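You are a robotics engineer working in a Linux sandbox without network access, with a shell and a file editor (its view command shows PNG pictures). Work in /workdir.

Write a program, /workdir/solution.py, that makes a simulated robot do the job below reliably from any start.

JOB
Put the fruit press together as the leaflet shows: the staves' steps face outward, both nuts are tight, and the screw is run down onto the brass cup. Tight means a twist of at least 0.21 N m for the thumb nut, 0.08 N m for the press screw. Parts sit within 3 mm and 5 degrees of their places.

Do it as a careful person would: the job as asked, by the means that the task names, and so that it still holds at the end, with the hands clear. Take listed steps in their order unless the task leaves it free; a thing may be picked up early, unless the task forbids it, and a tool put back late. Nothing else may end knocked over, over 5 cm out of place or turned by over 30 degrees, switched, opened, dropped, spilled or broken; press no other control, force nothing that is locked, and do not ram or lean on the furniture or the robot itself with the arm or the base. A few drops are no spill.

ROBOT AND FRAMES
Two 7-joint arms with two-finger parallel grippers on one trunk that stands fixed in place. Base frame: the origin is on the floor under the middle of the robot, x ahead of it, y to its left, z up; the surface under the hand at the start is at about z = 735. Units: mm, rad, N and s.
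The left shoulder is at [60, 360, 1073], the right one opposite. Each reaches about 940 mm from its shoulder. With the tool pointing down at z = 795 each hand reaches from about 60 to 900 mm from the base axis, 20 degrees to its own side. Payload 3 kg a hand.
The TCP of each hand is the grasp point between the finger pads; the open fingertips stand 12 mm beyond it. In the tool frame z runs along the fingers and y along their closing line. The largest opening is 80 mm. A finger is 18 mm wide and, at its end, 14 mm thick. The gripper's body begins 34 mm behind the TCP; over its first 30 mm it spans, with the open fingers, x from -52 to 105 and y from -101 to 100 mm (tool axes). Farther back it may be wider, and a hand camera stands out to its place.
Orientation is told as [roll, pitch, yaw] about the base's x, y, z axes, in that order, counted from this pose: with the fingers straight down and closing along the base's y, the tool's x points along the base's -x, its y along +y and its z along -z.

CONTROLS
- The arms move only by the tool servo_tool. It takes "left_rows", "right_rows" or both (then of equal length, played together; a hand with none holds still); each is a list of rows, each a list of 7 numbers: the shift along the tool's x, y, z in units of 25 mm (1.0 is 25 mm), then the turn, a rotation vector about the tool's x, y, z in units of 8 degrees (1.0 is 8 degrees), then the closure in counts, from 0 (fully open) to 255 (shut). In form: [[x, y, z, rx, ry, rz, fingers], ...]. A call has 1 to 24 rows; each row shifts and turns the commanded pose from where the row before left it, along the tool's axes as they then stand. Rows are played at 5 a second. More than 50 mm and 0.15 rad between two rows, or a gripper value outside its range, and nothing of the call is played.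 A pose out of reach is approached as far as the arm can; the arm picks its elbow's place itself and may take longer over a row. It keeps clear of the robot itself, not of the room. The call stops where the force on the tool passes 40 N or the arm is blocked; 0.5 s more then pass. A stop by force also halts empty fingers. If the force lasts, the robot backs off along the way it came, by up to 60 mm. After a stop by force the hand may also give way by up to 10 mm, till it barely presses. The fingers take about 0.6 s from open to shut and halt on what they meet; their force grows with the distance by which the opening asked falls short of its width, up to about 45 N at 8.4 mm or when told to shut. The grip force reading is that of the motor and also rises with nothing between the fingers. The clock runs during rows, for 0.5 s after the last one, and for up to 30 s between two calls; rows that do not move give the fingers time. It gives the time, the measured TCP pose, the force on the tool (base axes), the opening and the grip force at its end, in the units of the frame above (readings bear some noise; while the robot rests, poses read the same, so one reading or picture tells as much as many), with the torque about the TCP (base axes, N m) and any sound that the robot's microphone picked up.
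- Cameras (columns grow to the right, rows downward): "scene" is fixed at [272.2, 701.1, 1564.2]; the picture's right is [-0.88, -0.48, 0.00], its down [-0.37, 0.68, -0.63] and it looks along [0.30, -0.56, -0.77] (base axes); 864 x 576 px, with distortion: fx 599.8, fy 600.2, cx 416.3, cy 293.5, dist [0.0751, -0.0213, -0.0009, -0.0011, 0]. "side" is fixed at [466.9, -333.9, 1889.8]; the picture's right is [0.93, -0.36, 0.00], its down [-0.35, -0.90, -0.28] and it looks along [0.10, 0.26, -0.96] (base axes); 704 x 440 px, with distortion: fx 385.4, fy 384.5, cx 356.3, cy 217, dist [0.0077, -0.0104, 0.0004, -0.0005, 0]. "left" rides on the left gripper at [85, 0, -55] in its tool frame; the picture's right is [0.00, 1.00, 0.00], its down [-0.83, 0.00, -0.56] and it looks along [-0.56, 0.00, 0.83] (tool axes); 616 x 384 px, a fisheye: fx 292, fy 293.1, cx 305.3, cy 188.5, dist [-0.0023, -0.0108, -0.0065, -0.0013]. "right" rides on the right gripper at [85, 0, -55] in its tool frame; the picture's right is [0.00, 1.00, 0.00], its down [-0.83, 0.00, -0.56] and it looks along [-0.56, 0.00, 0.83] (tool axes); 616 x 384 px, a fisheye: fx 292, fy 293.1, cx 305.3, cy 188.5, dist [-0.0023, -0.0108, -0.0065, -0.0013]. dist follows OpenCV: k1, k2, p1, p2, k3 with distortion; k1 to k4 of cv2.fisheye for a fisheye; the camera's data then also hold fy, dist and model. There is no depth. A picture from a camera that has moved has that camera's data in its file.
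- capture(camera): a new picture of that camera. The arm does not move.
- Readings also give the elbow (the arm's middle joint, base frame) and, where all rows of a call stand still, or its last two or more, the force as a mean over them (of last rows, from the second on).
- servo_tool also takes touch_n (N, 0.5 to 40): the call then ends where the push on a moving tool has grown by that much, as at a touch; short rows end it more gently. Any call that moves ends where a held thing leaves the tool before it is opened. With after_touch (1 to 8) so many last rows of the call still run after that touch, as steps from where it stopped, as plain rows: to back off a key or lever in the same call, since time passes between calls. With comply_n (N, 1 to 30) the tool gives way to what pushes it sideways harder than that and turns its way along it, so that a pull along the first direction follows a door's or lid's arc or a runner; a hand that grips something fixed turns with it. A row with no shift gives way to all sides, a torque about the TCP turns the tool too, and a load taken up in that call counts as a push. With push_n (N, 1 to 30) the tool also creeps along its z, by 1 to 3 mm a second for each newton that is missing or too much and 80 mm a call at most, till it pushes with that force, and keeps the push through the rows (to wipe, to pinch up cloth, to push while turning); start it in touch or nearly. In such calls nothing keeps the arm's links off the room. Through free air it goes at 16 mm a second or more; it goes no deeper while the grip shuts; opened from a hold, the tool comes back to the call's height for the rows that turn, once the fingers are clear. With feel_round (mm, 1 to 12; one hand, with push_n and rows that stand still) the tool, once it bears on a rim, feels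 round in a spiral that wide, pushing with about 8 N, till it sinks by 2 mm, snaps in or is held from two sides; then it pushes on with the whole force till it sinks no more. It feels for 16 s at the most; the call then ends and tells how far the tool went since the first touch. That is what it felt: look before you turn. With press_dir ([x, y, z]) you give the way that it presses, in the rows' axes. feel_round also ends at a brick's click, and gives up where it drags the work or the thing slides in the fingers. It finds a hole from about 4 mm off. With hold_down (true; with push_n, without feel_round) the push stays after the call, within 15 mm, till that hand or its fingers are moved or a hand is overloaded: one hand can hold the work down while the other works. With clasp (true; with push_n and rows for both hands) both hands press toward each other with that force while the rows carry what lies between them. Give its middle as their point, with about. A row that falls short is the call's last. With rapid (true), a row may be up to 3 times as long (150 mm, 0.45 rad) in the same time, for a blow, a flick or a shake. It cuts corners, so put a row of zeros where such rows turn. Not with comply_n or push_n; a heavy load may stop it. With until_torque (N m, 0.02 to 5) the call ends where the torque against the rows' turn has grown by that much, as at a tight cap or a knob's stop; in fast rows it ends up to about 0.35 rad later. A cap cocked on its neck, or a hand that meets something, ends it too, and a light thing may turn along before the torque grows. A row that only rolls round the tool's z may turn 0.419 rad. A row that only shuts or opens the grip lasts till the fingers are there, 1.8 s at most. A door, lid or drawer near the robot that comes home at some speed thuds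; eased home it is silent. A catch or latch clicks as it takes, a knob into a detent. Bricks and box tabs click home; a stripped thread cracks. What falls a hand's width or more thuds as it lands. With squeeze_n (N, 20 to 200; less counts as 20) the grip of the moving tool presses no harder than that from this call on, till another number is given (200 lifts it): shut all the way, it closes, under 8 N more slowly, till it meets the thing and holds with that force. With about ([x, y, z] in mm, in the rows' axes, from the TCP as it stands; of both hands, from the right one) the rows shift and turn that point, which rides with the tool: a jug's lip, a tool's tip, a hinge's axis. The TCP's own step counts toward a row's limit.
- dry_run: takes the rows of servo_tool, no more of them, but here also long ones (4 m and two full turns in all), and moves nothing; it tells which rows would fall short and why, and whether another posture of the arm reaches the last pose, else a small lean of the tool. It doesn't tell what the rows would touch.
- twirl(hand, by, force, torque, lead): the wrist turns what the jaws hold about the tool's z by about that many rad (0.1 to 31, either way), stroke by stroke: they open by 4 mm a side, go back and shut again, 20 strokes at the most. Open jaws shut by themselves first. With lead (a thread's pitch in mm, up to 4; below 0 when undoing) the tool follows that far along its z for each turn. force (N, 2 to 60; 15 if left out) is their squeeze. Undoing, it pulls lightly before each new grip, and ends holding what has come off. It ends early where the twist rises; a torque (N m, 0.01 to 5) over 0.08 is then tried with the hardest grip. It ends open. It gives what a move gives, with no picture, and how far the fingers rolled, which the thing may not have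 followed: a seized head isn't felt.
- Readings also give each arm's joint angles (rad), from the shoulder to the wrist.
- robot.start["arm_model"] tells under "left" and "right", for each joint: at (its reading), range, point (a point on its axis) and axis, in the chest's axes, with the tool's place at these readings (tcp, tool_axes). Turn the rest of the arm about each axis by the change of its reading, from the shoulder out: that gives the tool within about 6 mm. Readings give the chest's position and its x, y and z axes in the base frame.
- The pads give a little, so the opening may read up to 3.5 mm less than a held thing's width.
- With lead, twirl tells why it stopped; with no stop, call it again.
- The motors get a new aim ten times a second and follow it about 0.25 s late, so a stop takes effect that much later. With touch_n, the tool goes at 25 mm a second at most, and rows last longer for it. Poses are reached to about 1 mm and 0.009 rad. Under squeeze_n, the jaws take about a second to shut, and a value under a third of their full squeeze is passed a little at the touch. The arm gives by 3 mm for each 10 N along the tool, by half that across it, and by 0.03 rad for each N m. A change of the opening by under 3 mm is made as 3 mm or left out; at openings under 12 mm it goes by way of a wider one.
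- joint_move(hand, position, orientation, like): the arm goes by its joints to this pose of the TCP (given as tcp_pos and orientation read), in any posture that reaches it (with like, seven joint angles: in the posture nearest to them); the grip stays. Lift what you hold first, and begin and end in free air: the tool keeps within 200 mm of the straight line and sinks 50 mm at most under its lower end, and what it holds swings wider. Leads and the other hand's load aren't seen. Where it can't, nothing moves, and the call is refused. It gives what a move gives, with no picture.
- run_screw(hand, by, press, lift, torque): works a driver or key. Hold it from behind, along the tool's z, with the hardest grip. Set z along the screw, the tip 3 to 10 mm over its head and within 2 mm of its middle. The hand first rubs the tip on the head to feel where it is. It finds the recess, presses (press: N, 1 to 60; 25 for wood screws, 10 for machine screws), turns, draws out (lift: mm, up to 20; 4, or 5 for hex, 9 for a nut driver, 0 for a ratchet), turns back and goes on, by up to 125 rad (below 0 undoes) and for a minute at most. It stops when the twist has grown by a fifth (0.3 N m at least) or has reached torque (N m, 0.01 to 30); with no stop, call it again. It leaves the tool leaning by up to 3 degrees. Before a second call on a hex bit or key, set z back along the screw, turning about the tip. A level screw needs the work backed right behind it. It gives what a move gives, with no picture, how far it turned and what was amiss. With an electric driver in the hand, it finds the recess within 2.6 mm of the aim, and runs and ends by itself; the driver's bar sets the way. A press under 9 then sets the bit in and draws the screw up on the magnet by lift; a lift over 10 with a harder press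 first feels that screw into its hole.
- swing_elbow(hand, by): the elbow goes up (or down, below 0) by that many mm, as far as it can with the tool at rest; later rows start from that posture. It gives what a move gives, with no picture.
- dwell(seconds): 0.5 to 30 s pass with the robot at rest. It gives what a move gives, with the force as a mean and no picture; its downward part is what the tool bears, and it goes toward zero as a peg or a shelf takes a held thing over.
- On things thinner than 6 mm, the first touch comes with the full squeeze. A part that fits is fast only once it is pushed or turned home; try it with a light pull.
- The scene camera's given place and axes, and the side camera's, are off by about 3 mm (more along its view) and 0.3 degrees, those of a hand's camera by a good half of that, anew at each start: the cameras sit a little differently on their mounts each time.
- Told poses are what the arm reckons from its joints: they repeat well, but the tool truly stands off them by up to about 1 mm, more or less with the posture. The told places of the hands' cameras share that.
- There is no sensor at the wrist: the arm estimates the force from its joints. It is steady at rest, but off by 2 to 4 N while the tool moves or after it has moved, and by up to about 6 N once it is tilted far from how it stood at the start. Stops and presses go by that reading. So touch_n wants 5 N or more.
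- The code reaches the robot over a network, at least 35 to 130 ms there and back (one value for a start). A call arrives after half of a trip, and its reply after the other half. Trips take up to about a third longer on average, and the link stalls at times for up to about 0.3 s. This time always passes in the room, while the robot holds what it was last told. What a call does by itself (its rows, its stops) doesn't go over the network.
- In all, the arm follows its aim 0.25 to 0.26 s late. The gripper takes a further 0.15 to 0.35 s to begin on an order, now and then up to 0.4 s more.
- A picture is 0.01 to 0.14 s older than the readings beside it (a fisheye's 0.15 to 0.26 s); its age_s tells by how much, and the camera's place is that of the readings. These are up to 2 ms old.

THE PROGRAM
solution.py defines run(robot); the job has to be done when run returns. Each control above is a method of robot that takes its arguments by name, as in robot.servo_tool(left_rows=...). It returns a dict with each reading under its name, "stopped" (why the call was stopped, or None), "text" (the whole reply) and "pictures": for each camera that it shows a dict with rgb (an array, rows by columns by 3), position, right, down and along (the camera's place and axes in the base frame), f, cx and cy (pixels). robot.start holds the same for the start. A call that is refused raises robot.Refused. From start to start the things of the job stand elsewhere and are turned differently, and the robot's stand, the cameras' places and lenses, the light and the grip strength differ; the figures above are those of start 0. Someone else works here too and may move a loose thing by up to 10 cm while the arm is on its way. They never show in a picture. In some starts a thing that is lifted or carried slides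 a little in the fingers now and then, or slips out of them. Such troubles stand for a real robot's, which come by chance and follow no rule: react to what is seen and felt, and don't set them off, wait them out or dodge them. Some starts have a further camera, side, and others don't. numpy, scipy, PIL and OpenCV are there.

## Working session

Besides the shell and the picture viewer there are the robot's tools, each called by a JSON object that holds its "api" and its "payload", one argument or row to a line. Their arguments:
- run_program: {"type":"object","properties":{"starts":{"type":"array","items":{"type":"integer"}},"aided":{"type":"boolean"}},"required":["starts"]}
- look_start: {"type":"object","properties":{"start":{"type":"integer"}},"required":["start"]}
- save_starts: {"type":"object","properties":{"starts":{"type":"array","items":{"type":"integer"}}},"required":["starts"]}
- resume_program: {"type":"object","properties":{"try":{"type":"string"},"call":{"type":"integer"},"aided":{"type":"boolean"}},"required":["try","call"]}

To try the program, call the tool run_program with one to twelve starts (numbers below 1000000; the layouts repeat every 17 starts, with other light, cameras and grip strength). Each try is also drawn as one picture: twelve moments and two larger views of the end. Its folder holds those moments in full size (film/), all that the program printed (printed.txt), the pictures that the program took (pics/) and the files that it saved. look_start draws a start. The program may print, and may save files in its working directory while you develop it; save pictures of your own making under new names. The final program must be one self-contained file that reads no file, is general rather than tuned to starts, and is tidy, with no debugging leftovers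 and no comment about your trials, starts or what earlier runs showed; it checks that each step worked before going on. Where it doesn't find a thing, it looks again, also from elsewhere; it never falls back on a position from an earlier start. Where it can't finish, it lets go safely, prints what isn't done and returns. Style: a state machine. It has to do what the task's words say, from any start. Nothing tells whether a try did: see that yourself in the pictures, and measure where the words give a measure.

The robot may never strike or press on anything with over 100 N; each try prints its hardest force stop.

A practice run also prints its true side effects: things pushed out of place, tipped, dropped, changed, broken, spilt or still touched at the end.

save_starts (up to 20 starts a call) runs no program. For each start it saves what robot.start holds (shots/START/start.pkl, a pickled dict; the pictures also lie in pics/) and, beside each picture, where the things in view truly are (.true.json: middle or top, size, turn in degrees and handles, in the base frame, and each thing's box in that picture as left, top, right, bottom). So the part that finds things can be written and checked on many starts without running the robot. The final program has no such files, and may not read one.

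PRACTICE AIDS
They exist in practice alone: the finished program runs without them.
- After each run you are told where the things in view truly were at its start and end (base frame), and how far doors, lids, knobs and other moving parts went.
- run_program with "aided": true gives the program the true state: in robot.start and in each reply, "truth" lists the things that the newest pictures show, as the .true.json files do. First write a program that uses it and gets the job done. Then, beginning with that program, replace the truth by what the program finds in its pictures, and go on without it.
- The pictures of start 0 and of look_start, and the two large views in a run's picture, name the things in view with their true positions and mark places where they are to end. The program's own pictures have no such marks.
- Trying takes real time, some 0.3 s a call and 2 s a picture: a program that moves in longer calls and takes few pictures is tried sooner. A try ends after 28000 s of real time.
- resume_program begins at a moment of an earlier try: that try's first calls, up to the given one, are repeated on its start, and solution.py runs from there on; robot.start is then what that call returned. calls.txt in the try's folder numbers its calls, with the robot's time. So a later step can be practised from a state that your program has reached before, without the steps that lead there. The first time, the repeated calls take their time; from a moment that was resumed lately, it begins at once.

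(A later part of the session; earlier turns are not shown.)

{"api": "run_program", "payload": {
  "starts": [84,87,88,92,95,98,99,100,101,102,103,104]
}}

```text
start 84: the program ran to its end; ended at 1499 s after 654 calls; force stops 0; side effects: none; picture: runs/039_start84/film.png
truly, at the start (base frame, mm): press base middle [583.0, -86.0, 837.0], turned -88.0 degrees; stave middle [440.0, 151.0, 793.0], turned -89.0 degrees; stave middle [441.0, 99.0, 793.0], turned -89.0 degrees; stave middle [482.0, 152.0, 793.0], turned -89.0 degrees; stave middle [483.0, 100.0, 793.0], turned -89.0 degrees; stave middle [524.0, 152.0, 793.0], turned -89.0 degrees; stave middle [525.0, 100.0, 793.0], turned -89.0 degrees; stave middle [566.0, 153.0, 793.0], turned -89.0 degrees; stave middle [567.0, 101.0, 793.0], turned -89.0 degrees; stave middle [608.0, 154.0, 793.0], turned -89.0 degrees; stave middle [609.0, 102.0, 793.0], turned -89.0 degrees; wide hoop middle [409.0, 308.0, 743.0], turned 14.0 degrees; narrow hoop middle [757.0, 260.0, 743.0], turned 39.0 degrees; pressing plate middle [505.0, -310.0, 771.0], turned 51.0 degrees; thrust cup middle [364.0, -198.0, 743.0], turned 159.0 degrees; press beam middle [757.0, -449.0, 748.0], turned 51.0 degrees
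truly, at the end (base frame, mm): press base middle [583.0, -86.0, 837.0], turned -88.0 degrees; stave middle [612.0, -138.0, 830.0], turned 20.0 degrees; stave middle [608.0, -32.0, 830.0], turned 164.0 degrees; stave middle [573.0, -33.0, 830.0], turned -160.0 degrees; stave middle [537.0, -87.0, 830.0], turned -88.0 degrees; stave middle [577.0, -139.0, 830.0], turned -16.0 degrees; stave middle [547.0, -54.0, 830.0], turned -123.0 degrees; stave middle [649.0, -84.0, 830.0], turned 92.0 degrees; stave middle [636.0, -51.0, 830.0], turned 128.0 degrees; stave middle [639.0, -116.0, 830.0], turned 56.0 degrees; stave middle [549.0, -120.0, 830.0], turned -53.0 degrees; wide hoop middle [594.0, -85.0, 806.0], turned 2.0 degrees; narrow hoop middle [593.0, -86.0, 870.0], turned 2.0 degrees; pressing plate middle [593.0, -84.0, 834.0], turned 68.0 degrees; thrust cup middle [593.0, -85.0, 866.0], turned 142.0 degrees; press beam middle [593.0, -85.0, 920.0], turned 92.0 degrees
INSERT: the stave did not go in
INSERT: the stave did not go in
INSERT: the stave did not go in
INSERT: the stave did not go in
INSERT: the stave did not go in
INSERT: the stave did not go in
ALIGN: the nut is not seen in the fingers
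ALIGN: the nut is not seen in the fingers
ALIGN: the nut is not seen in the fingers
ALIGN: the nut is not seen in the fingers
The nut is tight: 0.50 N m
GRASP: the nut is not where it was
Found the nut again
GRASP: the nut is not where it was
Found the nut again
The nut is tight: 0.47 N m
ALIGN: the screw is not seen in the fingers
ALIGN: the screw is not seen in the fingers
ALIGN: the screw has slid in the fingers
The screw is tight: 0.32 N m
The press is put together
time 1499.1 cpu 141

start 87: the program ran to its end; ended at 1851 s after 716 calls; force stops 0; side effects: none; picture: runs/039_start87/film.png
truly, at the start (base frame, mm): press base middle [664.0, -75.0, 837.0], turned -10.0 degrees; stave middle [502.0, 175.0, 793.0], turned -89.0 degrees; stave middle [503.0, 123.0, 793.0], turned -89.0 degrees; stave middle [544.0, 176.0, 793.0], turned -89.0 degrees; stave middle [545.0, 124.0, 793.0], turned -89.0 degrees; stave middle [586.0, 176.0, 793.0], turned -89.0 degrees; stave middle [587.0, 124.0, 793.0], turned -89.0 degrees; stave middle [628.0, 177.0, 793.0], turned -89.0 degrees; stave middle [629.0, 125.0, 793.0], turned -89.0 degrees; stave middle [670.0, 178.0, 793.0], turned -89.0 degrees; stave middle [671.0, 126.0, 793.0], turned -89.0 degrees; wide hoop middle [525.0, 331.0, 743.0], turned -39.0 degrees; narrow hoop middle [807.0, 207.0, 743.0], turned -64.0 degrees; pressing plate middle [462.0, -317.0, 771.0], turned -85.0 degrees; thrust cup middle [465.0, -179.0, 743.0], turned 159.0 degrees; press beam middle [698.0, -426.0, 748.0], turned -80.0 degrees
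truly, at the end (base frame, mm): press base middle [664.0, -75.0, 837.0], turned -10.0 degrees; stave middle [675.0, -10.0, 830.0], turned 170.0 degrees; stave middle [706.0, -26.0, 830.0], turned 135.0 degrees; stave middle [611.0, -73.0, 830.0], turned -82.0 degrees; stave middle [715.0, -91.0, 830.0], turned 63.0 degrees; stave middle [656.0, -120.0, 830.0], turned -10.0 degrees; stave middle [625.0, -104.0, 830.0], turned -46.0 degrees; stave middle [690.0, -115.0, 830.0], turned 26.0 degrees; stave middle [616.0, -39.0, 830.0], turned -118.0 degrees; stave middle [721.0, -56.0, 830.0], turned 99.0 degrees; stave middle [641.0, -15.0, 830.0], turned -154.0 degrees; wide hoop middle [666.0, -65.0, 806.0], turned 81.0 degrees; narrow hoop middle [666.0, -66.0, 870.0], turned -99.0 degrees; pressing plate middle [667.0, -65.0, 834.0], turned 10.0 degrees; thrust cup middle [667.0, -66.0, 866.0], turned -70.0 degrees; press beam middle [667.0, -64.0, 920.0], turned 170.0 degrees
ALIGN: the stave is not seen in the fingers
ALIGN: the stave is not seen in the fingers
ALIGN: the stave is not seen in the fingers
ALIGN: the stave is not seen in the fingers
INSERT: the stave did not go in
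CARRY: the stave has slipped out of the fingers
Found the stave again
GRASP: the stave is not where it was
Found the stave again
GRASP: the stave is not where it was
Found the stave again
TAKE_OVER: the stave is held otherwise than thought
OFFER: the other hand can't take the stave
Found the stave again
REACH: the cup is not where it was
Found the cup again
The nut is tight: 0.45 N m
The nut is tight: 0.50 N m
CARRY: the screw has slipped out of the fingers
Found the screw again
The screw is tight: 0.41 N m
The press is put together
time 1851.2 cpu 331

start 88: the program ran to its end; ended at 1246 s after 519 calls; force stops 0; side effects: none; picture: runs/039_start88/film.png
truly, at the start (base frame, mm): press base middle [717.0, -7.0, 837.0], turned -91.0 degrees; stave middle [547.0, 250.0, 793.0], turned -92.0 degrees; stave middle [546.0, 198.0, 793.0], turned -92.0 degrees; stave middle [589.0, 249.0, 793.0], turned -92.0 degrees; stave middle [588.0, 197.0, 793.0], turned -92.0 degrees; stave middle [631.0, 247.0, 793.0], turned -92.0 degrees; stave middle [630.0, 195.0, 793.0], turned -92.0 degrees; stave middle [673.0, 246.0, 793.0], turned -92.0 degrees; stave middle [672.0, 194.0, 793.0], turned -92.0 degrees; stave middle [715.0, 245.0, 793.0], turned -92.0 degrees; stave middle [714.0, 193.0, 793.0], turned -92.0 degrees; wide hoop middle [545.0, 419.0, 743.0], turned 89.0 degrees; narrow hoop middle [783.0, 434.0, 743.0], turned -59.0 degrees; pressing plate middle [508.0, -96.0, 771.0], turned 28.0 degrees; thrust cup middle [541.0, -228.0, 743.0], turned 119.0 degrees; press beam middle [682.0, -387.0, 748.0], turned -64.0 degrees
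truly, at the end (base frame, mm): press base middle [716.0, -6.0, 837.0], turned -91.0 degrees; stave middle [681.0, -39.0, 830.0], turned -55.0 degrees; stave middle [771.0, -40.0, 830.0], turned 54.0 degrees; stave middle [709.0, 47.0, 830.0], turned -163.0 degrees; stave middle [743.0, -60.0, 830.0], turned 17.0 degrees; stave middle [771.0, 26.0, 830.0], turned 125.0 degrees; stave middle [744.0, 46.0, 830.0], turned 161.0 degrees; stave middle [681.0, 27.0, 830.0], turned -126.0 degrees; stave middle [708.0, -59.0, 830.0], turned -19.0 degrees; stave middle [782.0, -7.0, 830.0], turned 89.0 degrees; stave middle [670.0, -6.0, 830.0], turned -91.0 degrees; wide hoop middle [725.0, -7.0, 806.0], turned 0.0 degrees; narrow hoop middle [728.0, -7.0, 870.0], turned -1.0 degrees; pressing plate middle [727.0, -7.0, 834.0], turned -7.0 degrees; thrust cup middle [727.0, -8.0, 866.0], turned 143.0 degrees; press beam middle [726.0, -7.0, 920.0], turned -91.0 degrees
ALIGN: the right arm was stopped on its way
The nut is tight: 0.65 N m
The nut is tight: 0.54 N m
The screw is tight: 0.51 N m
The press is put together
time 1246.4 cpu 101

start 92: the program ran to its end; ended at 1198 s after 473 calls; force stops 0; side effects: none; picture: runs/039_start92/film.png
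truly, at the start (base frame, mm): press base middle [569.0, 60.0, 837.0], turned -88.0 degrees; stave middle [380.0, 321.0, 793.0], turned -105.0 degrees; stave middle [367.0, 270.0, 793.0], turned -105.0 degrees; stave middle [421.0, 310.0, 793.0], turned -105.0 degrees; stave middle [407.0, 259.0, 793.0], turned -105.0 degrees; stave middle [461.0, 299.0, 793.0], turned -105.0 degrees; stave middle [448.0, 249.0, 793.0], turned -105.0 degrees; stave middle [502.0, 288.0, 793.0], turned -105.0 degrees; stave middle [489.0, 238.0, 793.0], turned -105.0 degrees; stave middle [543.0, 277.0, 793.0], turned -105.0 degrees; stave middle [529.0, 227.0, 793.0], turned -105.0 degrees; wide hoop middle [431.0, 527.0, 743.0], turned -101.0 degrees; narrow hoop middle [719.0, 452.0, 743.0], turned -1.0 degrees; pressing plate middle [434.0, -147.0, 771.0], turned 159.0 degrees; thrust cup middle [581.0, -123.0, 743.0], turned -115.0 degrees; press beam middle [676.0, -212.0, 748.0], turned 81.0 degrees
truly, at the end (base frame, mm): press base middle [569.0, 60.0, 837.0], turned -88.0 degrees; stave middle [533.0, 92.0, 830.0], turned -124.0 degrees; stave middle [524.0, 59.0, 830.0], turned -89.0 degrees; stave middle [635.0, 62.0, 830.0], turned 92.0 degrees; stave middle [561.0, 112.0, 830.0], turned -160.0 degrees; stave middle [623.0, 94.0, 830.0], turned 128.0 degrees; stave middle [595.0, 113.0, 830.0], turned 164.0 degrees; stave middle [625.0, 28.0, 830.0], turned 56.0 degrees; stave middle [563.0, 7.0, 830.0], turned -17.0 degrees; stave middle [598.0, 7.0, 830.0], turned 19.0 degrees; stave middle [535.0, 26.0, 830.0], turned -53.0 degrees; wide hoop middle [580.0, 59.0, 806.0], turned -178.0 degrees; narrow hoop middle [581.0, 59.0, 870.0], turned 2.0 degrees;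 pressing plate middle [580.0, 60.0, 834.0], turned 135.0 degrees; thrust cup middle [580.0, 59.0, 866.0], turned -149.0 degrees; press beam middle [579.0, 60.0, 920.0], turned 92.0 degrees
The nut is tight: 0.65 N m
The nut is tight: 0.54 N m
The screw is tight: 0.61 N m
The press is put together
time 1198.4 cpu 99

start 95: the program ran to its end; ended at 1294 s after 513 calls; force stops 0; side effects: none; picture: runs/039_start95/film.png
truly, at the start (base frame, mm): press base middle [638.0, 69.0, 837.0], turned -89.0 degrees; stave middle [567.0, 292.0, 793.0], turned -89.0 degrees; stave middle [568.0, 240.0, 793.0], turned -89.0 degrees; stave middle [609.0, 293.0, 793.0], turned -89.0 degrees; stave middle [610.0, 241.0, 793.0], turned -89.0 degrees; stave middle [651.0, 294.0, 793.0], turned -89.0 degrees; stave middle [652.0, 242.0, 793.0], turned -89.0 degrees; stave middle [693.0, 295.0, 793.0], turned -89.0 degrees; stave middle [694.0, 243.0, 793.0], turned -89.0 degrees; stave middle [735.0, 296.0, 793.0], turned -89.0 degrees; stave middle [736.0, 244.0, 793.0], turned -89.0 degrees; wide hoop middle [537.0, 463.0, 743.0], turned 1.0 degrees; narrow hoop middle [783.0, 443.0, 743.0], turned -76.0 degrees; pressing plate middle [605.0, -150.0, 771.0], turned 146.0 degrees; thrust cup middle [821.0, 20.0, 743.0], turned -36.0 degrees; press beam middle [841.0, -220.0, 748.0], turned -4.0 degrees
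truly, at the end (base frame, mm): press base middle [641.0, 80.0, 837.0], turned -92.0 degrees; stave middle [636.0, 134.0, 830.0], turned -164.0 degrees; stave middle [631.0, 28.0, 830.0], turned -20.0 degrees; stave middle [706.0, 78.0, 830.0], turned 88.0 degrees; stave middle [604.0, 49.0, 830.0], turned -56.0 degrees; stave middle [666.0, 26.0, 830.0], turned 16.0 degrees; stave middle [595.0, 82.0, 830.0], turned -92.0 degrees; stave middle [607.0, 115.0, 830.0], turned -128.0 degrees; stave middle [670.0, 133.0, 830.0], turned 160.0 degrees; stave middle [695.0, 46.0, 830.0], turned 52.0 degrees; stave middle [697.0, 112.0, 830.0], turned 124.0 degrees; wide hoop middle [651.0, 81.0, 806.0], turned 178.0 degrees; narrow hoop middle [650.0, 81.0, 870.0], turned 178.0 degrees; pressing plate middle [650.0, 80.0, 834.0], turned 180.0 degrees; thrust cup middle [650.0, 80.0, 866.0], turned 89.0 degrees; press beam middle [651.0, 81.0, 920.0], turned 88.0 degrees
The nut is tight: 0.49 N m
The nut is tight: 0.42 N m
CHECK: the nut does not sit in its place
Found the nut again
The nut is tight: 0.45 N m
The screw is tight: 0.36 N m
Out of place: narrow hoop
time 1293.8 cpu 100

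start 98: the program ran to its end; ended at 1230 s after 502 calls; force stops 0; side effects: none; picture: runs/039_start98/film.png
truly, at the start (base frame, mm): press base middle [494.0, -49.0, 837.0], turned -85.0 degrees; stave middle [426.0, 183.0, 793.0], turned -89.0 degrees; stave middle [427.0, 131.0, 793.0], turned -89.0 degrees; stave middle [468.0, 184.0, 793.0], turned -89.0 degrees; stave middle [469.0, 132.0, 793.0], turned -89.0 degrees; stave middle [510.0, 184.0, 793.0], turned -89.0 degrees; stave middle [511.0, 132.0, 793.0], turned -89.0 degrees; stave middle [551.0, 185.0, 793.0], turned -89.0 degrees; stave middle [553.0, 133.0, 793.0], turned -89.0 degrees; stave middle [593.0, 186.0, 793.0], turned -89.0 degrees; stave middle [595.0, 134.0, 793.0], turned -89.0 degrees; wide hoop middle [460.0, 310.0, 743.0], turned 171.0 degrees; narrow hoop middle [791.0, 334.0, 743.0], turned -44.0 degrees; pressing plate middle [421.0, -270.0, 771.0], turned 177.0 degrees; thrust cup middle [692.0, -239.0, 743.0], turned -116.0 degrees; press beam middle [710.0, -414.0, 748.0], turned -112.0 degrees
truly, at the end (base frame, mm): press base middle [493.0, -49.0, 837.0], turned -86.0 degrees; stave middle [461.0, -85.0, 830.0], turned -50.0 degrees; stave middle [490.0, -103.0, 830.0], turned -14.0 degrees; stave middle [482.0, 4.0, 830.0], turned -158.0 degrees; stave middle [448.0, -53.0, 830.0], turned -86.0 degrees; stave middle [456.0, -19.0, 830.0], turned -121.0 degrees; stave middle [546.0, -12.0, 830.0], turned 130.0 degrees; stave middle [559.0, -44.0, 830.0], turned 95.0 degrees; stave middle [517.0, 6.0, 830.0], turned 166.0 degrees; stave middle [551.0, -78.0, 830.0], turned 58.0 degrees; stave middle [525.0, -100.0, 830.0], turned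 22.0 degrees; wide hoop middle [505.0, -49.0, 806.0], turned 4.0 degrees; narrow hoop middle [505.0, -48.0, 870.0], turned 4.0 degrees; pressing plate middle [504.0, -49.0, 834.0], turned -128.0 degrees; thrust cup middle [504.0, -49.0, 866.0], turned -41.0 degrees; press beam middle [504.0, -48.0, 920.0], turned -86.0 degrees
The nut is tight: 0.41 N m
The nut is tight: 0.47 N m
The screw is tight: 0.31 N m
The press is put together
time 1229.8 cpu 98

start 99: the program ran to its end; ended at 1187 s after 474 calls; force stops 0; side effects: none; picture: runs/039_start99/film.png
truly, at the start (base frame, mm): press base middle [649.0, -94.0, 837.0], turned -87.0 degrees; stave middle [581.0, 124.0, 793.0], turned -89.0 degrees; stave middle [582.0, 72.0, 793.0], turned -89.0 degrees; stave middle [623.0, 125.0, 793.0], turned -89.0 degrees; stave middle [624.0, 73.0, 793.0], turned -89.0 degrees; stave middle [665.0, 126.0, 793.0], turned -89.0 degrees; stave middle [666.0, 74.0, 793.0], turned -89.0 degrees; stave middle [707.0, 126.0, 793.0], turned -89.0 degrees; stave middle [708.0, 74.0, 793.0], turned -89.0 degrees; stave middle [749.0, 127.0, 793.0], turned -89.0 degrees; stave middle [750.0, 75.0, 793.0], turned -89.0 degrees; wide hoop middle [531.0, 318.0, 743.0], turned 72.0 degrees; narrow hoop middle [770.0, 262.0, 743.0], turned -5.0 degrees; pressing plate middle [516.0, -301.0, 771.0], turned -2.0 degrees; thrust cup middle [471.0, -86.0, 743.0], turned -43.0 degrees; press beam middle [794.0, -369.0, 748.0], turned -105.0 degrees
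truly, at the end (base frame, mm): press base middle [648.0, -94.0, 837.0], turned -87.0 degrees; stave middle [679.0, -146.0, 830.0], turned 21.0 degrees; stave middle [673.0, -40.0, 830.0], turned 166.0 degrees; stave middle [637.0, -41.0, 830.0], turned -159.0 degrees; stave middle [615.0, -129.0, 830.0], turned -51.0 degrees; stave middle [611.0, -63.0, 830.0], turned -123.0 degrees; stave middle [714.0, -90.0, 830.0], turned 93.0 degrees; stave middle [705.0, -124.0, 830.0], turned 58.0 degrees; stave middle [702.0, -58.0, 830.0], turned 129.0 degrees; stave middle [603.0, -97.0, 830.0], turned -87.0 degrees; stave middle [644.0, -148.0, 830.0], turned -15.0 degrees; wide hoop middle [659.0, -93.0, 806.0], turned 3.0 degrees; narrow hoop middle [659.0, -93.0, 870.0], turned 4.0 degrees; pressing plate middle [658.0, -93.0, 834.0], turned 56.0 degrees; thrust cup middle [658.0, -93.0, 866.0], turned 56.0 degrees; press beam middle [658.0, -94.0, 920.0], turned -87.0 degrees
ALIGN: the nut has slid in the fingers
The nut is tight: 0.46 N m
The nut is tight: 0.44 N m
The screw is tight: 0.33 N m
The press is put together
time 1187.0 cpu 105

start 100: the program ran to its end; ended at 1173 s after 481 calls; force stops 0; side effects: none; picture: runs/039_start100/film.png
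truly, at the start (base frame, mm): press base middle [438.0, -50.0, 837.0], turned -90.0 degrees; stave middle [382.0, 172.0, 793.0], turned -86.0 degrees; stave middle [385.0, 120.0, 793.0], turned -86.0 degrees; stave middle [424.0, 174.0, 793.0], turned -86.0 degrees; stave middle [427.0, 122.0, 793.0], turned -86.0 degrees; stave middle [466.0, 177.0, 793.0], turned -86.0 degrees; stave middle [469.0, 125.0, 793.0], turned -86.0 degrees; stave middle [508.0, 180.0, 793.0], turned -86.0 degrees; stave middle [511.0, 128.0, 793.0], turned -86.0 degrees; stave middle [549.0, 182.0, 793.0], turned -86.0 degrees; stave middle [553.0, 130.0, 793.0], turned -86.0 degrees; wide hoop middle [355.0, 368.0, 743.0], turned 160.0 degrees; narrow hoop middle [627.0, 328.0, 743.0], turned -167.0 degrees; pressing plate middle [342.0, -258.0, 771.0], turned -94.0 degrees; thrust cup middle [475.0, -512.0, 743.0], turned -126.0 degrees; press beam middle [578.0, -339.0, 748.0], turned -77.0 degrees
truly, at the end (base frame, mm): press base middle [437.0, -50.0, 837.0], turned -90.0 degrees; stave middle [392.0, -50.0, 830.0], turned -90.0 degrees; stave middle [431.0, -103.0, 830.0], turned -18.0 degrees; stave middle [430.0, 3.0, 830.0], turned -162.0 degrees; stave middle [465.0, 3.0, 830.0], turned 162.0 degrees; stave middle [402.0, -17.0, 830.0], turned -125.0 degrees; stave middle [492.0, -17.0, 830.0], turned 126.0 degrees; stave middle [504.0, -50.0, 830.0], turned 91.0 degrees; stave middle [403.0, -83.0, 830.0], turned -54.0 degrees; stave middle [493.0, -82.0, 830.0], turned 55.0 degrees; stave middle [465.0, -103.0, 830.0], turned 18.0 degrees; wide hoop middle [449.0, -50.0, 806.0], turned 0.0 degrees; narrow hoop middle [447.0, -51.0, 870.0], turned 0.0 degrees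; pressing plate middle [447.0, -50.0, 834.0], turned -109.0 degrees; thrust cup middle [448.0, -50.0, 866.0], turned -95.0 degrees; press beam middle [447.0, -51.0, 920.0], turned -90.0 degrees
The nut is tight: 0.42 N m
The nut is tight: 0.40 N m
The screw is tight: 0.30 N m
The press is put together
time 1172.9 cpu 98

start 101: the program ran to its end; ended at 1490 s after 632 calls; force stops 0; side effects: none; picture: runs/039_start101/film.png
truly, at the start (base frame, mm): press base middle [583.0, -86.0, 837.0], turned -88.0 degrees; stave middle [440.0, 151.0, 793.0], turned -89.0 degrees; stave middle [441.0, 99.0, 793.0], turned -89.0 degrees; stave middle [482.0, 152.0, 793.0], turned -89.0 degrees; stave middle [483.0, 100.0, 793.0], turned -89.0 degrees; stave middle [524.0, 152.0, 793.0], turned -89.0 degrees; stave middle [525.0, 100.0, 793.0], turned -89.0 degrees; stave middle [566.0, 153.0, 793.0], turned -89.0 degrees; stave middle [567.0, 101.0, 793.0], turned -89.0 degrees; stave middle [608.0, 154.0, 793.0], turned -89.0 degrees; stave middle [609.0, 102.0, 793.0], turned -89.0 degrees; wide hoop middle [409.0, 308.0, 743.0], turned 14.0 degrees; narrow hoop middle [757.0, 260.0, 743.0], turned 39.0 degrees; pressing plate middle [505.0, -310.0, 771.0], turned 51.0 degrees; thrust cup middle [364.0, -198.0, 743.0], turned 159.0 degrees; press beam middle [757.0, -449.0, 748.0], turned 51.0 degrees
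truly, at the end (base frame, mm): press base middle [583.0, -85.0, 837.0], turned -88.0 degrees; stave middle [536.0, -87.0, 830.0], turned -88.0 degrees; stave middle [577.0, -139.0, 830.0], turned -16.0 degrees; stave middle [637.0, -51.0, 830.0], turned 128.0 degrees; stave middle [649.0, -83.0, 830.0], turned 92.0 degrees; stave middle [574.0, -32.0, 830.0], turned -160.0 degrees; stave middle [546.0, -53.0, 830.0], turned -124.0 degrees; stave middle [612.0, -138.0, 830.0], turned 20.0 degrees; stave middle [609.0, -31.0, 830.0], turned 164.0 degrees; stave middle [639.0, -117.0, 830.0], turned 56.0 degrees; stave middle [548.0, -119.0, 830.0], turned -52.0 degrees; wide hoop middle [592.0, -85.0, 806.0], turned -178.0 degrees; narrow hoop middle [593.0, -85.0, 870.0], turned 2.0 degrees; pressing plate middle [593.0, -86.0, 834.0], turned 69.0 degrees; thrust cup middle [593.0, -86.0, 866.0], turned 141.0 degrees; press beam middle [593.0, -84.0, 920.0], turned 92.0 degrees
CARRY: the stave has slipped out of the fingers
Found the stave again
ALIGN: the stave is not seen in the fingers
ALIGN: the stave is not seen in the fingers
ALIGN: the stave is not seen in the fingers
ALIGN: the stave is not seen in the fingers
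INSERT: the stave has slipped out of the fingers
Found the stave again
INSERT: the plate did not go in
INSERT: the plate did not go in
The nut is tight: 0.47 N m
The nut is tight: 0.48 N m
The screw is tight: 0.35 N m
The press is put together
time 1489.7 cpu 185

start 102: the program ran to its end; ended at 1227 s after 520 calls; force stops 0; side effects: none; picture: runs/039_start102/film.png
truly, at the start (base frame, mm): press base middle [581.0, -112.0, 837.0], turned 177.0 degrees; stave middle [487.0, 129.0, 793.0], turned -93.0 degrees; stave middle [485.0, 78.0, 793.0], turned -93.0 degrees; stave middle [529.0, 127.0, 793.0], turned -93.0 degrees; stave middle [527.0, 76.0, 793.0], turned -93.0 degrees; stave middle [571.0, 125.0, 793.0], turned -93.0 degrees; stave middle [568.0, 74.0, 793.0], turned -93.0 degrees; stave middle [613.0, 123.0, 793.0], turned -93.0 degrees; stave middle [610.0, 72.0, 793.0], turned -93.0 degrees; stave middle [655.0, 121.0, 793.0], turned -93.0 degrees; stave middle [652.0, 69.0, 793.0], turned -93.0 degrees; wide hoop middle [578.0, 395.0, 743.0], turned 106.0 degrees; narrow hoop middle [853.0, 285.0, 743.0], turned 122.0 degrees; pressing plate middle [505.0, -325.0, 771.0], turned -95.0 degrees; thrust cup middle [610.0, -289.0, 743.0], turned -116.0 degrees; press beam middle [754.0, -402.0, 748.0], turned -72.0 degrees
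truly, at the end (base frame, mm): press base middle [581.0, -112.0, 837.0], turned 176.0 degrees; stave middle [551.0, -75.0, 830.0], turned -148.0 degrees; stave middle [632.0, -143.0, 830.0], turned 68.0 degrees; stave middle [584.0, -67.0, 830.0], turned 176.0 degrees; stave middle [610.0, -169.0, 830.0], turned 32.0 degrees; stave middle [577.0, -178.0, 830.0], turned -4.0 degrees; stave middle [528.0, -101.0, 830.0], turned -112.0 degrees; stave middle [615.0, -79.0, 830.0], turned 141.0 degrees; stave middle [544.0, -165.0, 830.0], turned -39.0 degrees; stave middle [634.0, -108.0, 830.0], turned 105.0 degrees; stave middle [526.0, -136.0, 830.0], turned -76.0 degrees; wide hoop middle [580.0, -123.0, 806.0], turned -94.0 degrees; narrow hoop middle [581.0, -124.0, 870.0], turned 87.0 degrees; pressing plate middle [581.0, -122.0, 834.0], turned -114.0 degrees; thrust cup middle [581.0, -122.0, 866.0], turned -160.0 degrees; press beam middle [580.0, -122.0, 920.0], turned 177.0 degrees
REACH: the nut is not where it was
Found the nut again
The nut is tight: 0.43 N m
The nut is tight: 0.69 N m
The screw is tight: 0.31 N m
The press is put together
time 1226.5 cpu 122

start 103: the program ran to its end; ended at 1329 s after 542 calls; force stops 0; side effects: none; picture: runs/039_start103/film.png
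truly, at the start (base frame, mm): press base middle [623.0, -189.0, 837.0], turned -91.0 degrees; stave middle [506.0, 31.0, 793.0], turned -90.0 degrees; stave middle [506.0, -21.0, 793.0], turned -90.0 degrees; stave middle [548.0, 31.0, 793.0], turned -90.0 degrees; stave middle [548.0, -21.0, 793.0], turned -90.0 degrees; stave middle [590.0, 31.0, 793.0], turned -90.0 degrees; stave middle [590.0, -21.0, 793.0], turned -90.0 degrees; stave middle [632.0, 31.0, 793.0], turned -90.0 degrees; stave middle [632.0, -21.0, 793.0], turned -90.0 degrees; stave middle [674.0, 31.0, 793.0], turned -90.0 degrees; stave middle [674.0, -21.0, 793.0], turned -90.0 degrees; wide hoop middle [495.0, 165.0, 743.0], turned -50.0 degrees; narrow hoop middle [719.0, 208.0, 743.0], turned 122.0 degrees; pressing plate middle [669.0, -406.0, 771.0], turned -153.0 degrees; thrust cup middle [442.0, -542.0, 743.0], turned 97.0 degrees; press beam middle [892.0, -484.0, 748.0], turned -16.0 degrees
truly, at the end (base frame, mm): press base middle [623.0, -189.0, 837.0], turned -91.0 degrees; stave middle [614.0, -242.0, 830.0], turned -19.0 degrees; stave middle [689.0, -190.0, 830.0], turned 89.0 degrees; stave middle [649.0, -243.0, 830.0], turned 17.0 degrees; stave middle [677.0, -223.0, 830.0], turned 53.0 degrees; stave middle [587.0, -221.0, 830.0], turned -56.0 degrees; stave middle [679.0, -158.0, 830.0], turned 125.0 degrees; stave middle [651.0, -136.0, 830.0], turned 161.0 degrees; stave middle [577.0, -187.0, 830.0], turned -92.0 degrees; stave middle [617.0, -135.0, 830.0], turned -163.0 degrees; stave middle [589.0, -155.0, 830.0], turned -127.0 degrees; wide hoop middle [634.0, -189.0, 806.0], turned -1.0 degrees; narrow hoop middle [634.0, -190.0, 870.0], turned 179.0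 degrees; pressing plate middle [633.0, -190.0, 834.0], turned -91.0 degrees; thrust cup middle [633.0, -190.0, 866.0], turned 131.0 degrees; press beam middle [633.0, -189.0, 920.0], turned -91.0 degrees
REACH: the plate is not where it was
Found the plate again
The nut is tight: 0.46 N m
The nut is tight: 0.46 N m
The screw is tight: 0.34 N m
The press is put together
time 1328.6 cpu 145

start 104: the program ran to its end; ended at 1324 s after 489 calls; force stops 0; side effects: none; picture: runs/039_start104/film.png
truly, at the start (base frame, mm): press base middle [664.0, -75.0, 837.0], turned -10.0 degrees; stave middle [502.0, 175.0, 793.0], turned -89.0 degrees; stave middle [503.0, 123.0, 793.0], turned -89.0 degrees; stave middle [544.0, 176.0, 793.0], turned -89.0 degrees; stave middle [545.0, 124.0, 793.0], turned -89.0 degrees; stave middle [586.0, 176.0, 793.0], turned -89.0 degrees; stave middle [587.0, 124.0, 793.0], turned -89.0 degrees; stave middle [628.0, 177.0, 793.0], turned -89.0 degrees; stave middle [629.0, 125.0, 793.0], turned -89.0 degrees; stave middle [670.0, 177.0, 793.0], turned -89.0 degrees; stave middle [671.0, 125.0, 793.0], turned -89.0 degrees; wide hoop middle [525.0, 331.0, 743.0], turned -39.0 degrees; narrow hoop middle [807.0, 207.0, 743.0], turned -64.0 degrees; pressing plate middle [461.0, -318.0, 771.0], turned -85.0 degrees; thrust cup middle [465.0, -179.0, 743.0], turned 159.0 degrees; press beam middle [698.0, -426.0, 748.0], turned -80.0 degrees
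truly, at the end (base frame, mm): press base middle [664.0, -75.0, 837.0], turned -10.0 degrees; stave middle [656.0, -120.0, 830.0], turned -10.0 degrees; stave middle [706.0, -26.0, 830.0], turned 134.0 degrees; stave middle [641.0, -15.0, 830.0], turned -154.0 degrees; stave middle [715.0, -91.0, 830.0], turned 63.0 degrees; stave middle [610.0, -73.0, 830.0], turned -82.0 degrees; stave middle [626.0, -104.0, 830.0], turned -45.0 degrees; stave middle [721.0, -57.0, 830.0], turned 98.0 degrees; stave middle [617.0, -39.0, 830.0], turned -118.0 degrees; stave middle [690.0, -115.0, 830.0], turned 26.0 degrees; stave middle [675.0, -10.0, 830.0], turned 170.0 degrees; wide hoop middle [666.0, -65.0, 806.0], turned 80.0 degrees; narrow hoop middle [666.0, -66.0, 870.0], turned -99.0 degrees; pressing plate middle [666.0, -65.0, 834.0], turned -99.0 degrees; thrust cup middle [666.0, -65.0, 866.0], turned -136.0 degrees; press beam middle [667.0, -66.0, 920.0], turned 170.0 degrees
INSERT: the stave did not go in
INSERT: the stave did not go in
INSERT: the stave did not go in
REACH: the wide hoop is not where it was
Found the wide hoop again
The nut is tight: 0.47 N m
The nut is tight: 0.49 N m
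The screw is tight: 0.41 N m
The press is put together
time 1324.2 cpu 171
```

```bash
cd /workdir; grep -E "=====|!!!|held|feel|@[0-9]+ base.*\]$" runs/039_start84/log.txt | grep -v "base m" | sed -E 's/stopped in row/row/; s/ F\[.*w [0-9.]+//' | cut -c1-175 | awk '/===== wide/{exit} {print}' | head -70; grep mount runs/039_start84/log.txt
```

```text
===== stave left grip [-3.0 0.0 95.5 90.0 0.0 0.0] () seat [-0 -56 45 -0 -0 -90]
    @33 stave(held) m0.69 [-0.5 0.0 1.0 0.0 0.1 -0.2] -> [-0.5 0.0 1.0 0.0 0.1 -0.2]
===== stave left grip [-3.0 0.0 95.5 90.0 0.0 0.0] () seat [33 -45 45 0 0 -54]
    @49 stave(held) m0.76 [-0.9 -0.0 1.4 -0.2 -0.0 -0.5] -> [-0.9 -0.0 1.4 -0.2 -0.0 -0.5]
===== stave left grip [-3.0 4.5 96.9 90.0 -0.0 10.0] () seat [-53 -17 45 -0 -0 -162]
    @66 stave(held) m0.49 [-0.1 -0.0 -0.3 -0.3 -0.5 -0.0] -> [-0.1 -0.0 -0.3 -0.3 -0.5 -0.0]
===== stave left grip [-3.0 -4.5 96.9 90.0 0.0 -10.0] () seat [53 -17 45 0 0 -18]
    @82 stave(held) m0.64 [-1.4 -0.3 0.7 -1.4 2.4 -0.0] -> [-1.4 -0.3 0.7 -1.4 2.4 -0.0]
  #86 t200 l 2 push_n=8 feel_round=3 [573.7 -134.8 881.4 -16.8 -1.4 -12.5]  the left tool went since the first touch: [1.2, -1.3, -1.5]
  !!! the stave did not go in
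    @91 stave(held) m0.71 [-1.3 -0.0 -0.2 -0.6 3.1 -0.0] -> [-2.7 -0.4 0.6 -2.1 5.5 -0.1]
  !!! the stave did not go in
    @98 stave(held) m0.75 [-1.1 0.1 0.5 -0.1 0.6 -0.2] -> [-3.7 -0.3 1.2 -2.2 6.1 -0.3]
  !!! the stave did not go in
    @105 stave(held) m0.75 [-0.8 -0.0 0.3 -0.1 0.4 -0.0] -> [-4.4 -0.3 1.6 -2.3 6.6 -0.3]
  #109 t256 l 2 push_n=8 feel_round=3 [568.0 -132.9 895.6 -15.0 -2.1 -17.1]  the left tool went since the first touch: [-1.3, -0.6, -2.4]
  !!! the stave did not go in
    @114 stave(held) m0.62 [-1.4 0.1 1.3 0.2 -3.2 -0.1] -> [-5.7 -0.1 3.0 -2.1 3.4 -0.4]
  #118 t290 l 2 push_n=8 feel_round=3 [444.5 113.6 856.7 -88.1 -1.9 -13.5]  the left tool went since the first touch: [0.8, 1.2, -2.3]
  !!! the stave did not go in
    @123 stave(held) m0.58 [-0.7 0.3 0.9 1.4 -4.5 -1.0] -> [-6.3 0.2 3.9 -0.7 -1.1 -1.3]
  #127 t320 l 2 push_n=8 feel_round=3 [441.9 112.4 855.6 -91.1 -0.3 -9.0]  the left tool went since the first touch: [-1.0, 0.0, -2.0]
  !!! the stave did not go in
    @132 stave(held) m0.61 [-0.9 -0.1 -0.7 -0.6 -5.3 0.3] -> [-7.2 0.1 3.2 -1.4 -6.4 -0.9]
===== stave left grip [-3.0 -2.1 97.9 90.0 -0.0 -20.0] () seat [53 -17 45 0 0 -18]
    @146 stave(held) m0.78 [-0.3 -0.1 1.5 -0.8 -0.1 0.0] -> [-0.3 -0.1 1.5 -0.8 -0.1 0.0]
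===== stave right grip [-3.0 0.0 95.5 -90.0 0.0 0.0] () seat [-33 -45 45 -0 -0 -126]
    @163 stave(held) m0.55 [-0.5 0.0 0.4 0.3 0.5 0.4] -> [-0.5 0.0 0.4 0.3 0.5 0.4]
===== stave right grip [-3.0 -4.5 96.9 -90.0 0.0 10.0] () seat [-53 17 45 0 0 162]
    @180 stave(held) m0.64 [-0.9 0.0 1.3 0.6 0.4 0.3] -> [-0.9 0.0 1.3 0.6 0.4 0.3]
===== stave right grip [-3.0 4.5 96.9 -90.0 -0.0 -10.0] () seat [53 17 45 0 0 18]
    @198 stave(held) m0.58 [-1.1 -0.0 0.9 0.5 1.0 -0.1] -> [-1.1 -0.0 0.9 0.5 1.0 -0.1]
===== stave right grip [-3.0 0.0 95.5 -90.0 0.0 0.0] () seat [0 56 45 0 0 90]
    @216 stave(held) m0.68 [-0.5 -0.1 -0.1 0.5 0.1 0.4] -> [-0.5 -0.1 -0.1 0.5 0.1 0.4]
===== stave right grip [-3.0 -5.6 97.9 -90.0 -0.0 20.0] () seat [-33 45 45 0 0 126]
    @234 stave(held) m0.54 [-1.4 -0.0 0.5 0.3 0.1 0.5] -> [-1.4 -0.0 0.5 0.3 0.1 0.5]
===== stave right grip [-3.0 0.0 95.5 -90.0 0.0 0.0] () seat [33 45 45 0 0 54]
    @251 stave(held) m0.63 [-1.1 -0.0 0.6 0.3 0.6 0.3] -> [-1.1 -0.0 0.6 0.3 0.6 0.3]
  mount [1.18 0.28 2.00 -0.03 0.03 -0.07]
  mount [2.01 0.97 -2.16 0.04 0.15 -0.21]
  #561 t1382 r 12 push_n=4 until_torque=0.25 [592.7 -85.8 1002.6 88.6 -0.2 0.0] F[-1.0 2.3 3.0] Tz -0.23 w 22.8  stopped in row 6 (right hand): the torque grew by the amount asked
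  #605 t1445 r 24 push_n=4 until_torque=0.25 [592.9 -85.2 997.7 160.5 -0.4 -0.0] F[1.3 0.3 1.5] Tz -0.07 w 22.8  stopped in row 3 (right hand): the torque grew by the amount asked
  #630 t1470 r 24 push_n=4 until_torque=0.25 [592.6 -85.1 996.9 115.5 -0.3 -0.3] F[1.6 0.4 2.7] Tz 0.0 w 22.8  stopped in row 3 (right hand): the torque grew by the amount asked
```

```bash
cd /workdir; ls; ls dev runs | head -150; wc -l src/*; cat build.sh
```

```text
build.sh
dev
log.txt
out
pics
runs
shots
solution.py
src
start0
dev:
a0.txt
a1.txt
b1.py
c1.py
c2.py
c3.py
c4.py
c5.py
c6.py
cal.pkl
cal0.pkl
cam.py
col.py
cp1.py
d1.py
data.py
dbg.py
dv.py
e1.py
e2.py
e3.py
e4.py
e5.py
e6.py
e7.py
e8.py
ed1.py
ed10.py
ed11.py
ed12.py
ed13.py
ed14.py
ed15.py
ed2.py
ed3.py
ed4.py
ed5.py
ed6.py
ed7.py
ed8.py
ed9.py
el.py
el2.py
ev.py
f1.py
f2.py
f3.py
f4.py
f5.py
fa.py
fa2.py
fit.py
fit2.py
fitdim.py
found.pkl
found0.pkl
found1.pkl
h0.txt
h0_old.txt
h1.py
h1.txt
h1_old.txt
h2.py
h3.py
h4.py
hb.py
hb2.py
hg.py
hg2.py
hunt_all.py
hunted0.pkl
hunted1.pkl
ik.py
k1.py
k2.py
k3.py
l1.py
leaf.py
lean.py
lg.sh
list.py
m0r.npy
mm.py
mont.py
mot.py
n1.py
o1.py
only_staves.py
only_top.py
p1.py
p2.py
p3.py
p4.py
p5.py
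p6.py
r0.txt
r1.txt
raw.py
resume.py
rs.py
s1.py
sc.py
sol.py
src_020
src_022
src_026
src_027
src_030
src_036
src_038
src_pre_rescue
sub.py
t.py
t1.py
t2.py
t5.py
t_beam.py
t_drop.py
t_meet.py
t_scatter.py
tab.py
tt.py
tt2.py
tt3.py
tt4.py
tt5.py
tz.sh
v1.py
view.py
w1.py
w10.py
w11.py
w12.py
w13.py
w2.py
w3.py
w4.py
w5.py
w6.py
w7.py
w8.py
w9.py
wr.pkl
wr.py
wr2.py
wr3.py
wr4.py
wr5.py
wr6.py
   273 src/1_geometry.py
   107 src/2_shapes.py
   220 src/3_vision.py
   286 src/4_survey.py
   369 src/5_arms.py
   285 src/6_plans.py
   706 src/7_machine.py
  2246 total
#!/bin/bash
cd /workdir && cat src/[0-9]_*.py > dev/sol.py && if [ -n "$1" ]; then cat dev/sol.py $2 > solution.py; fi
```

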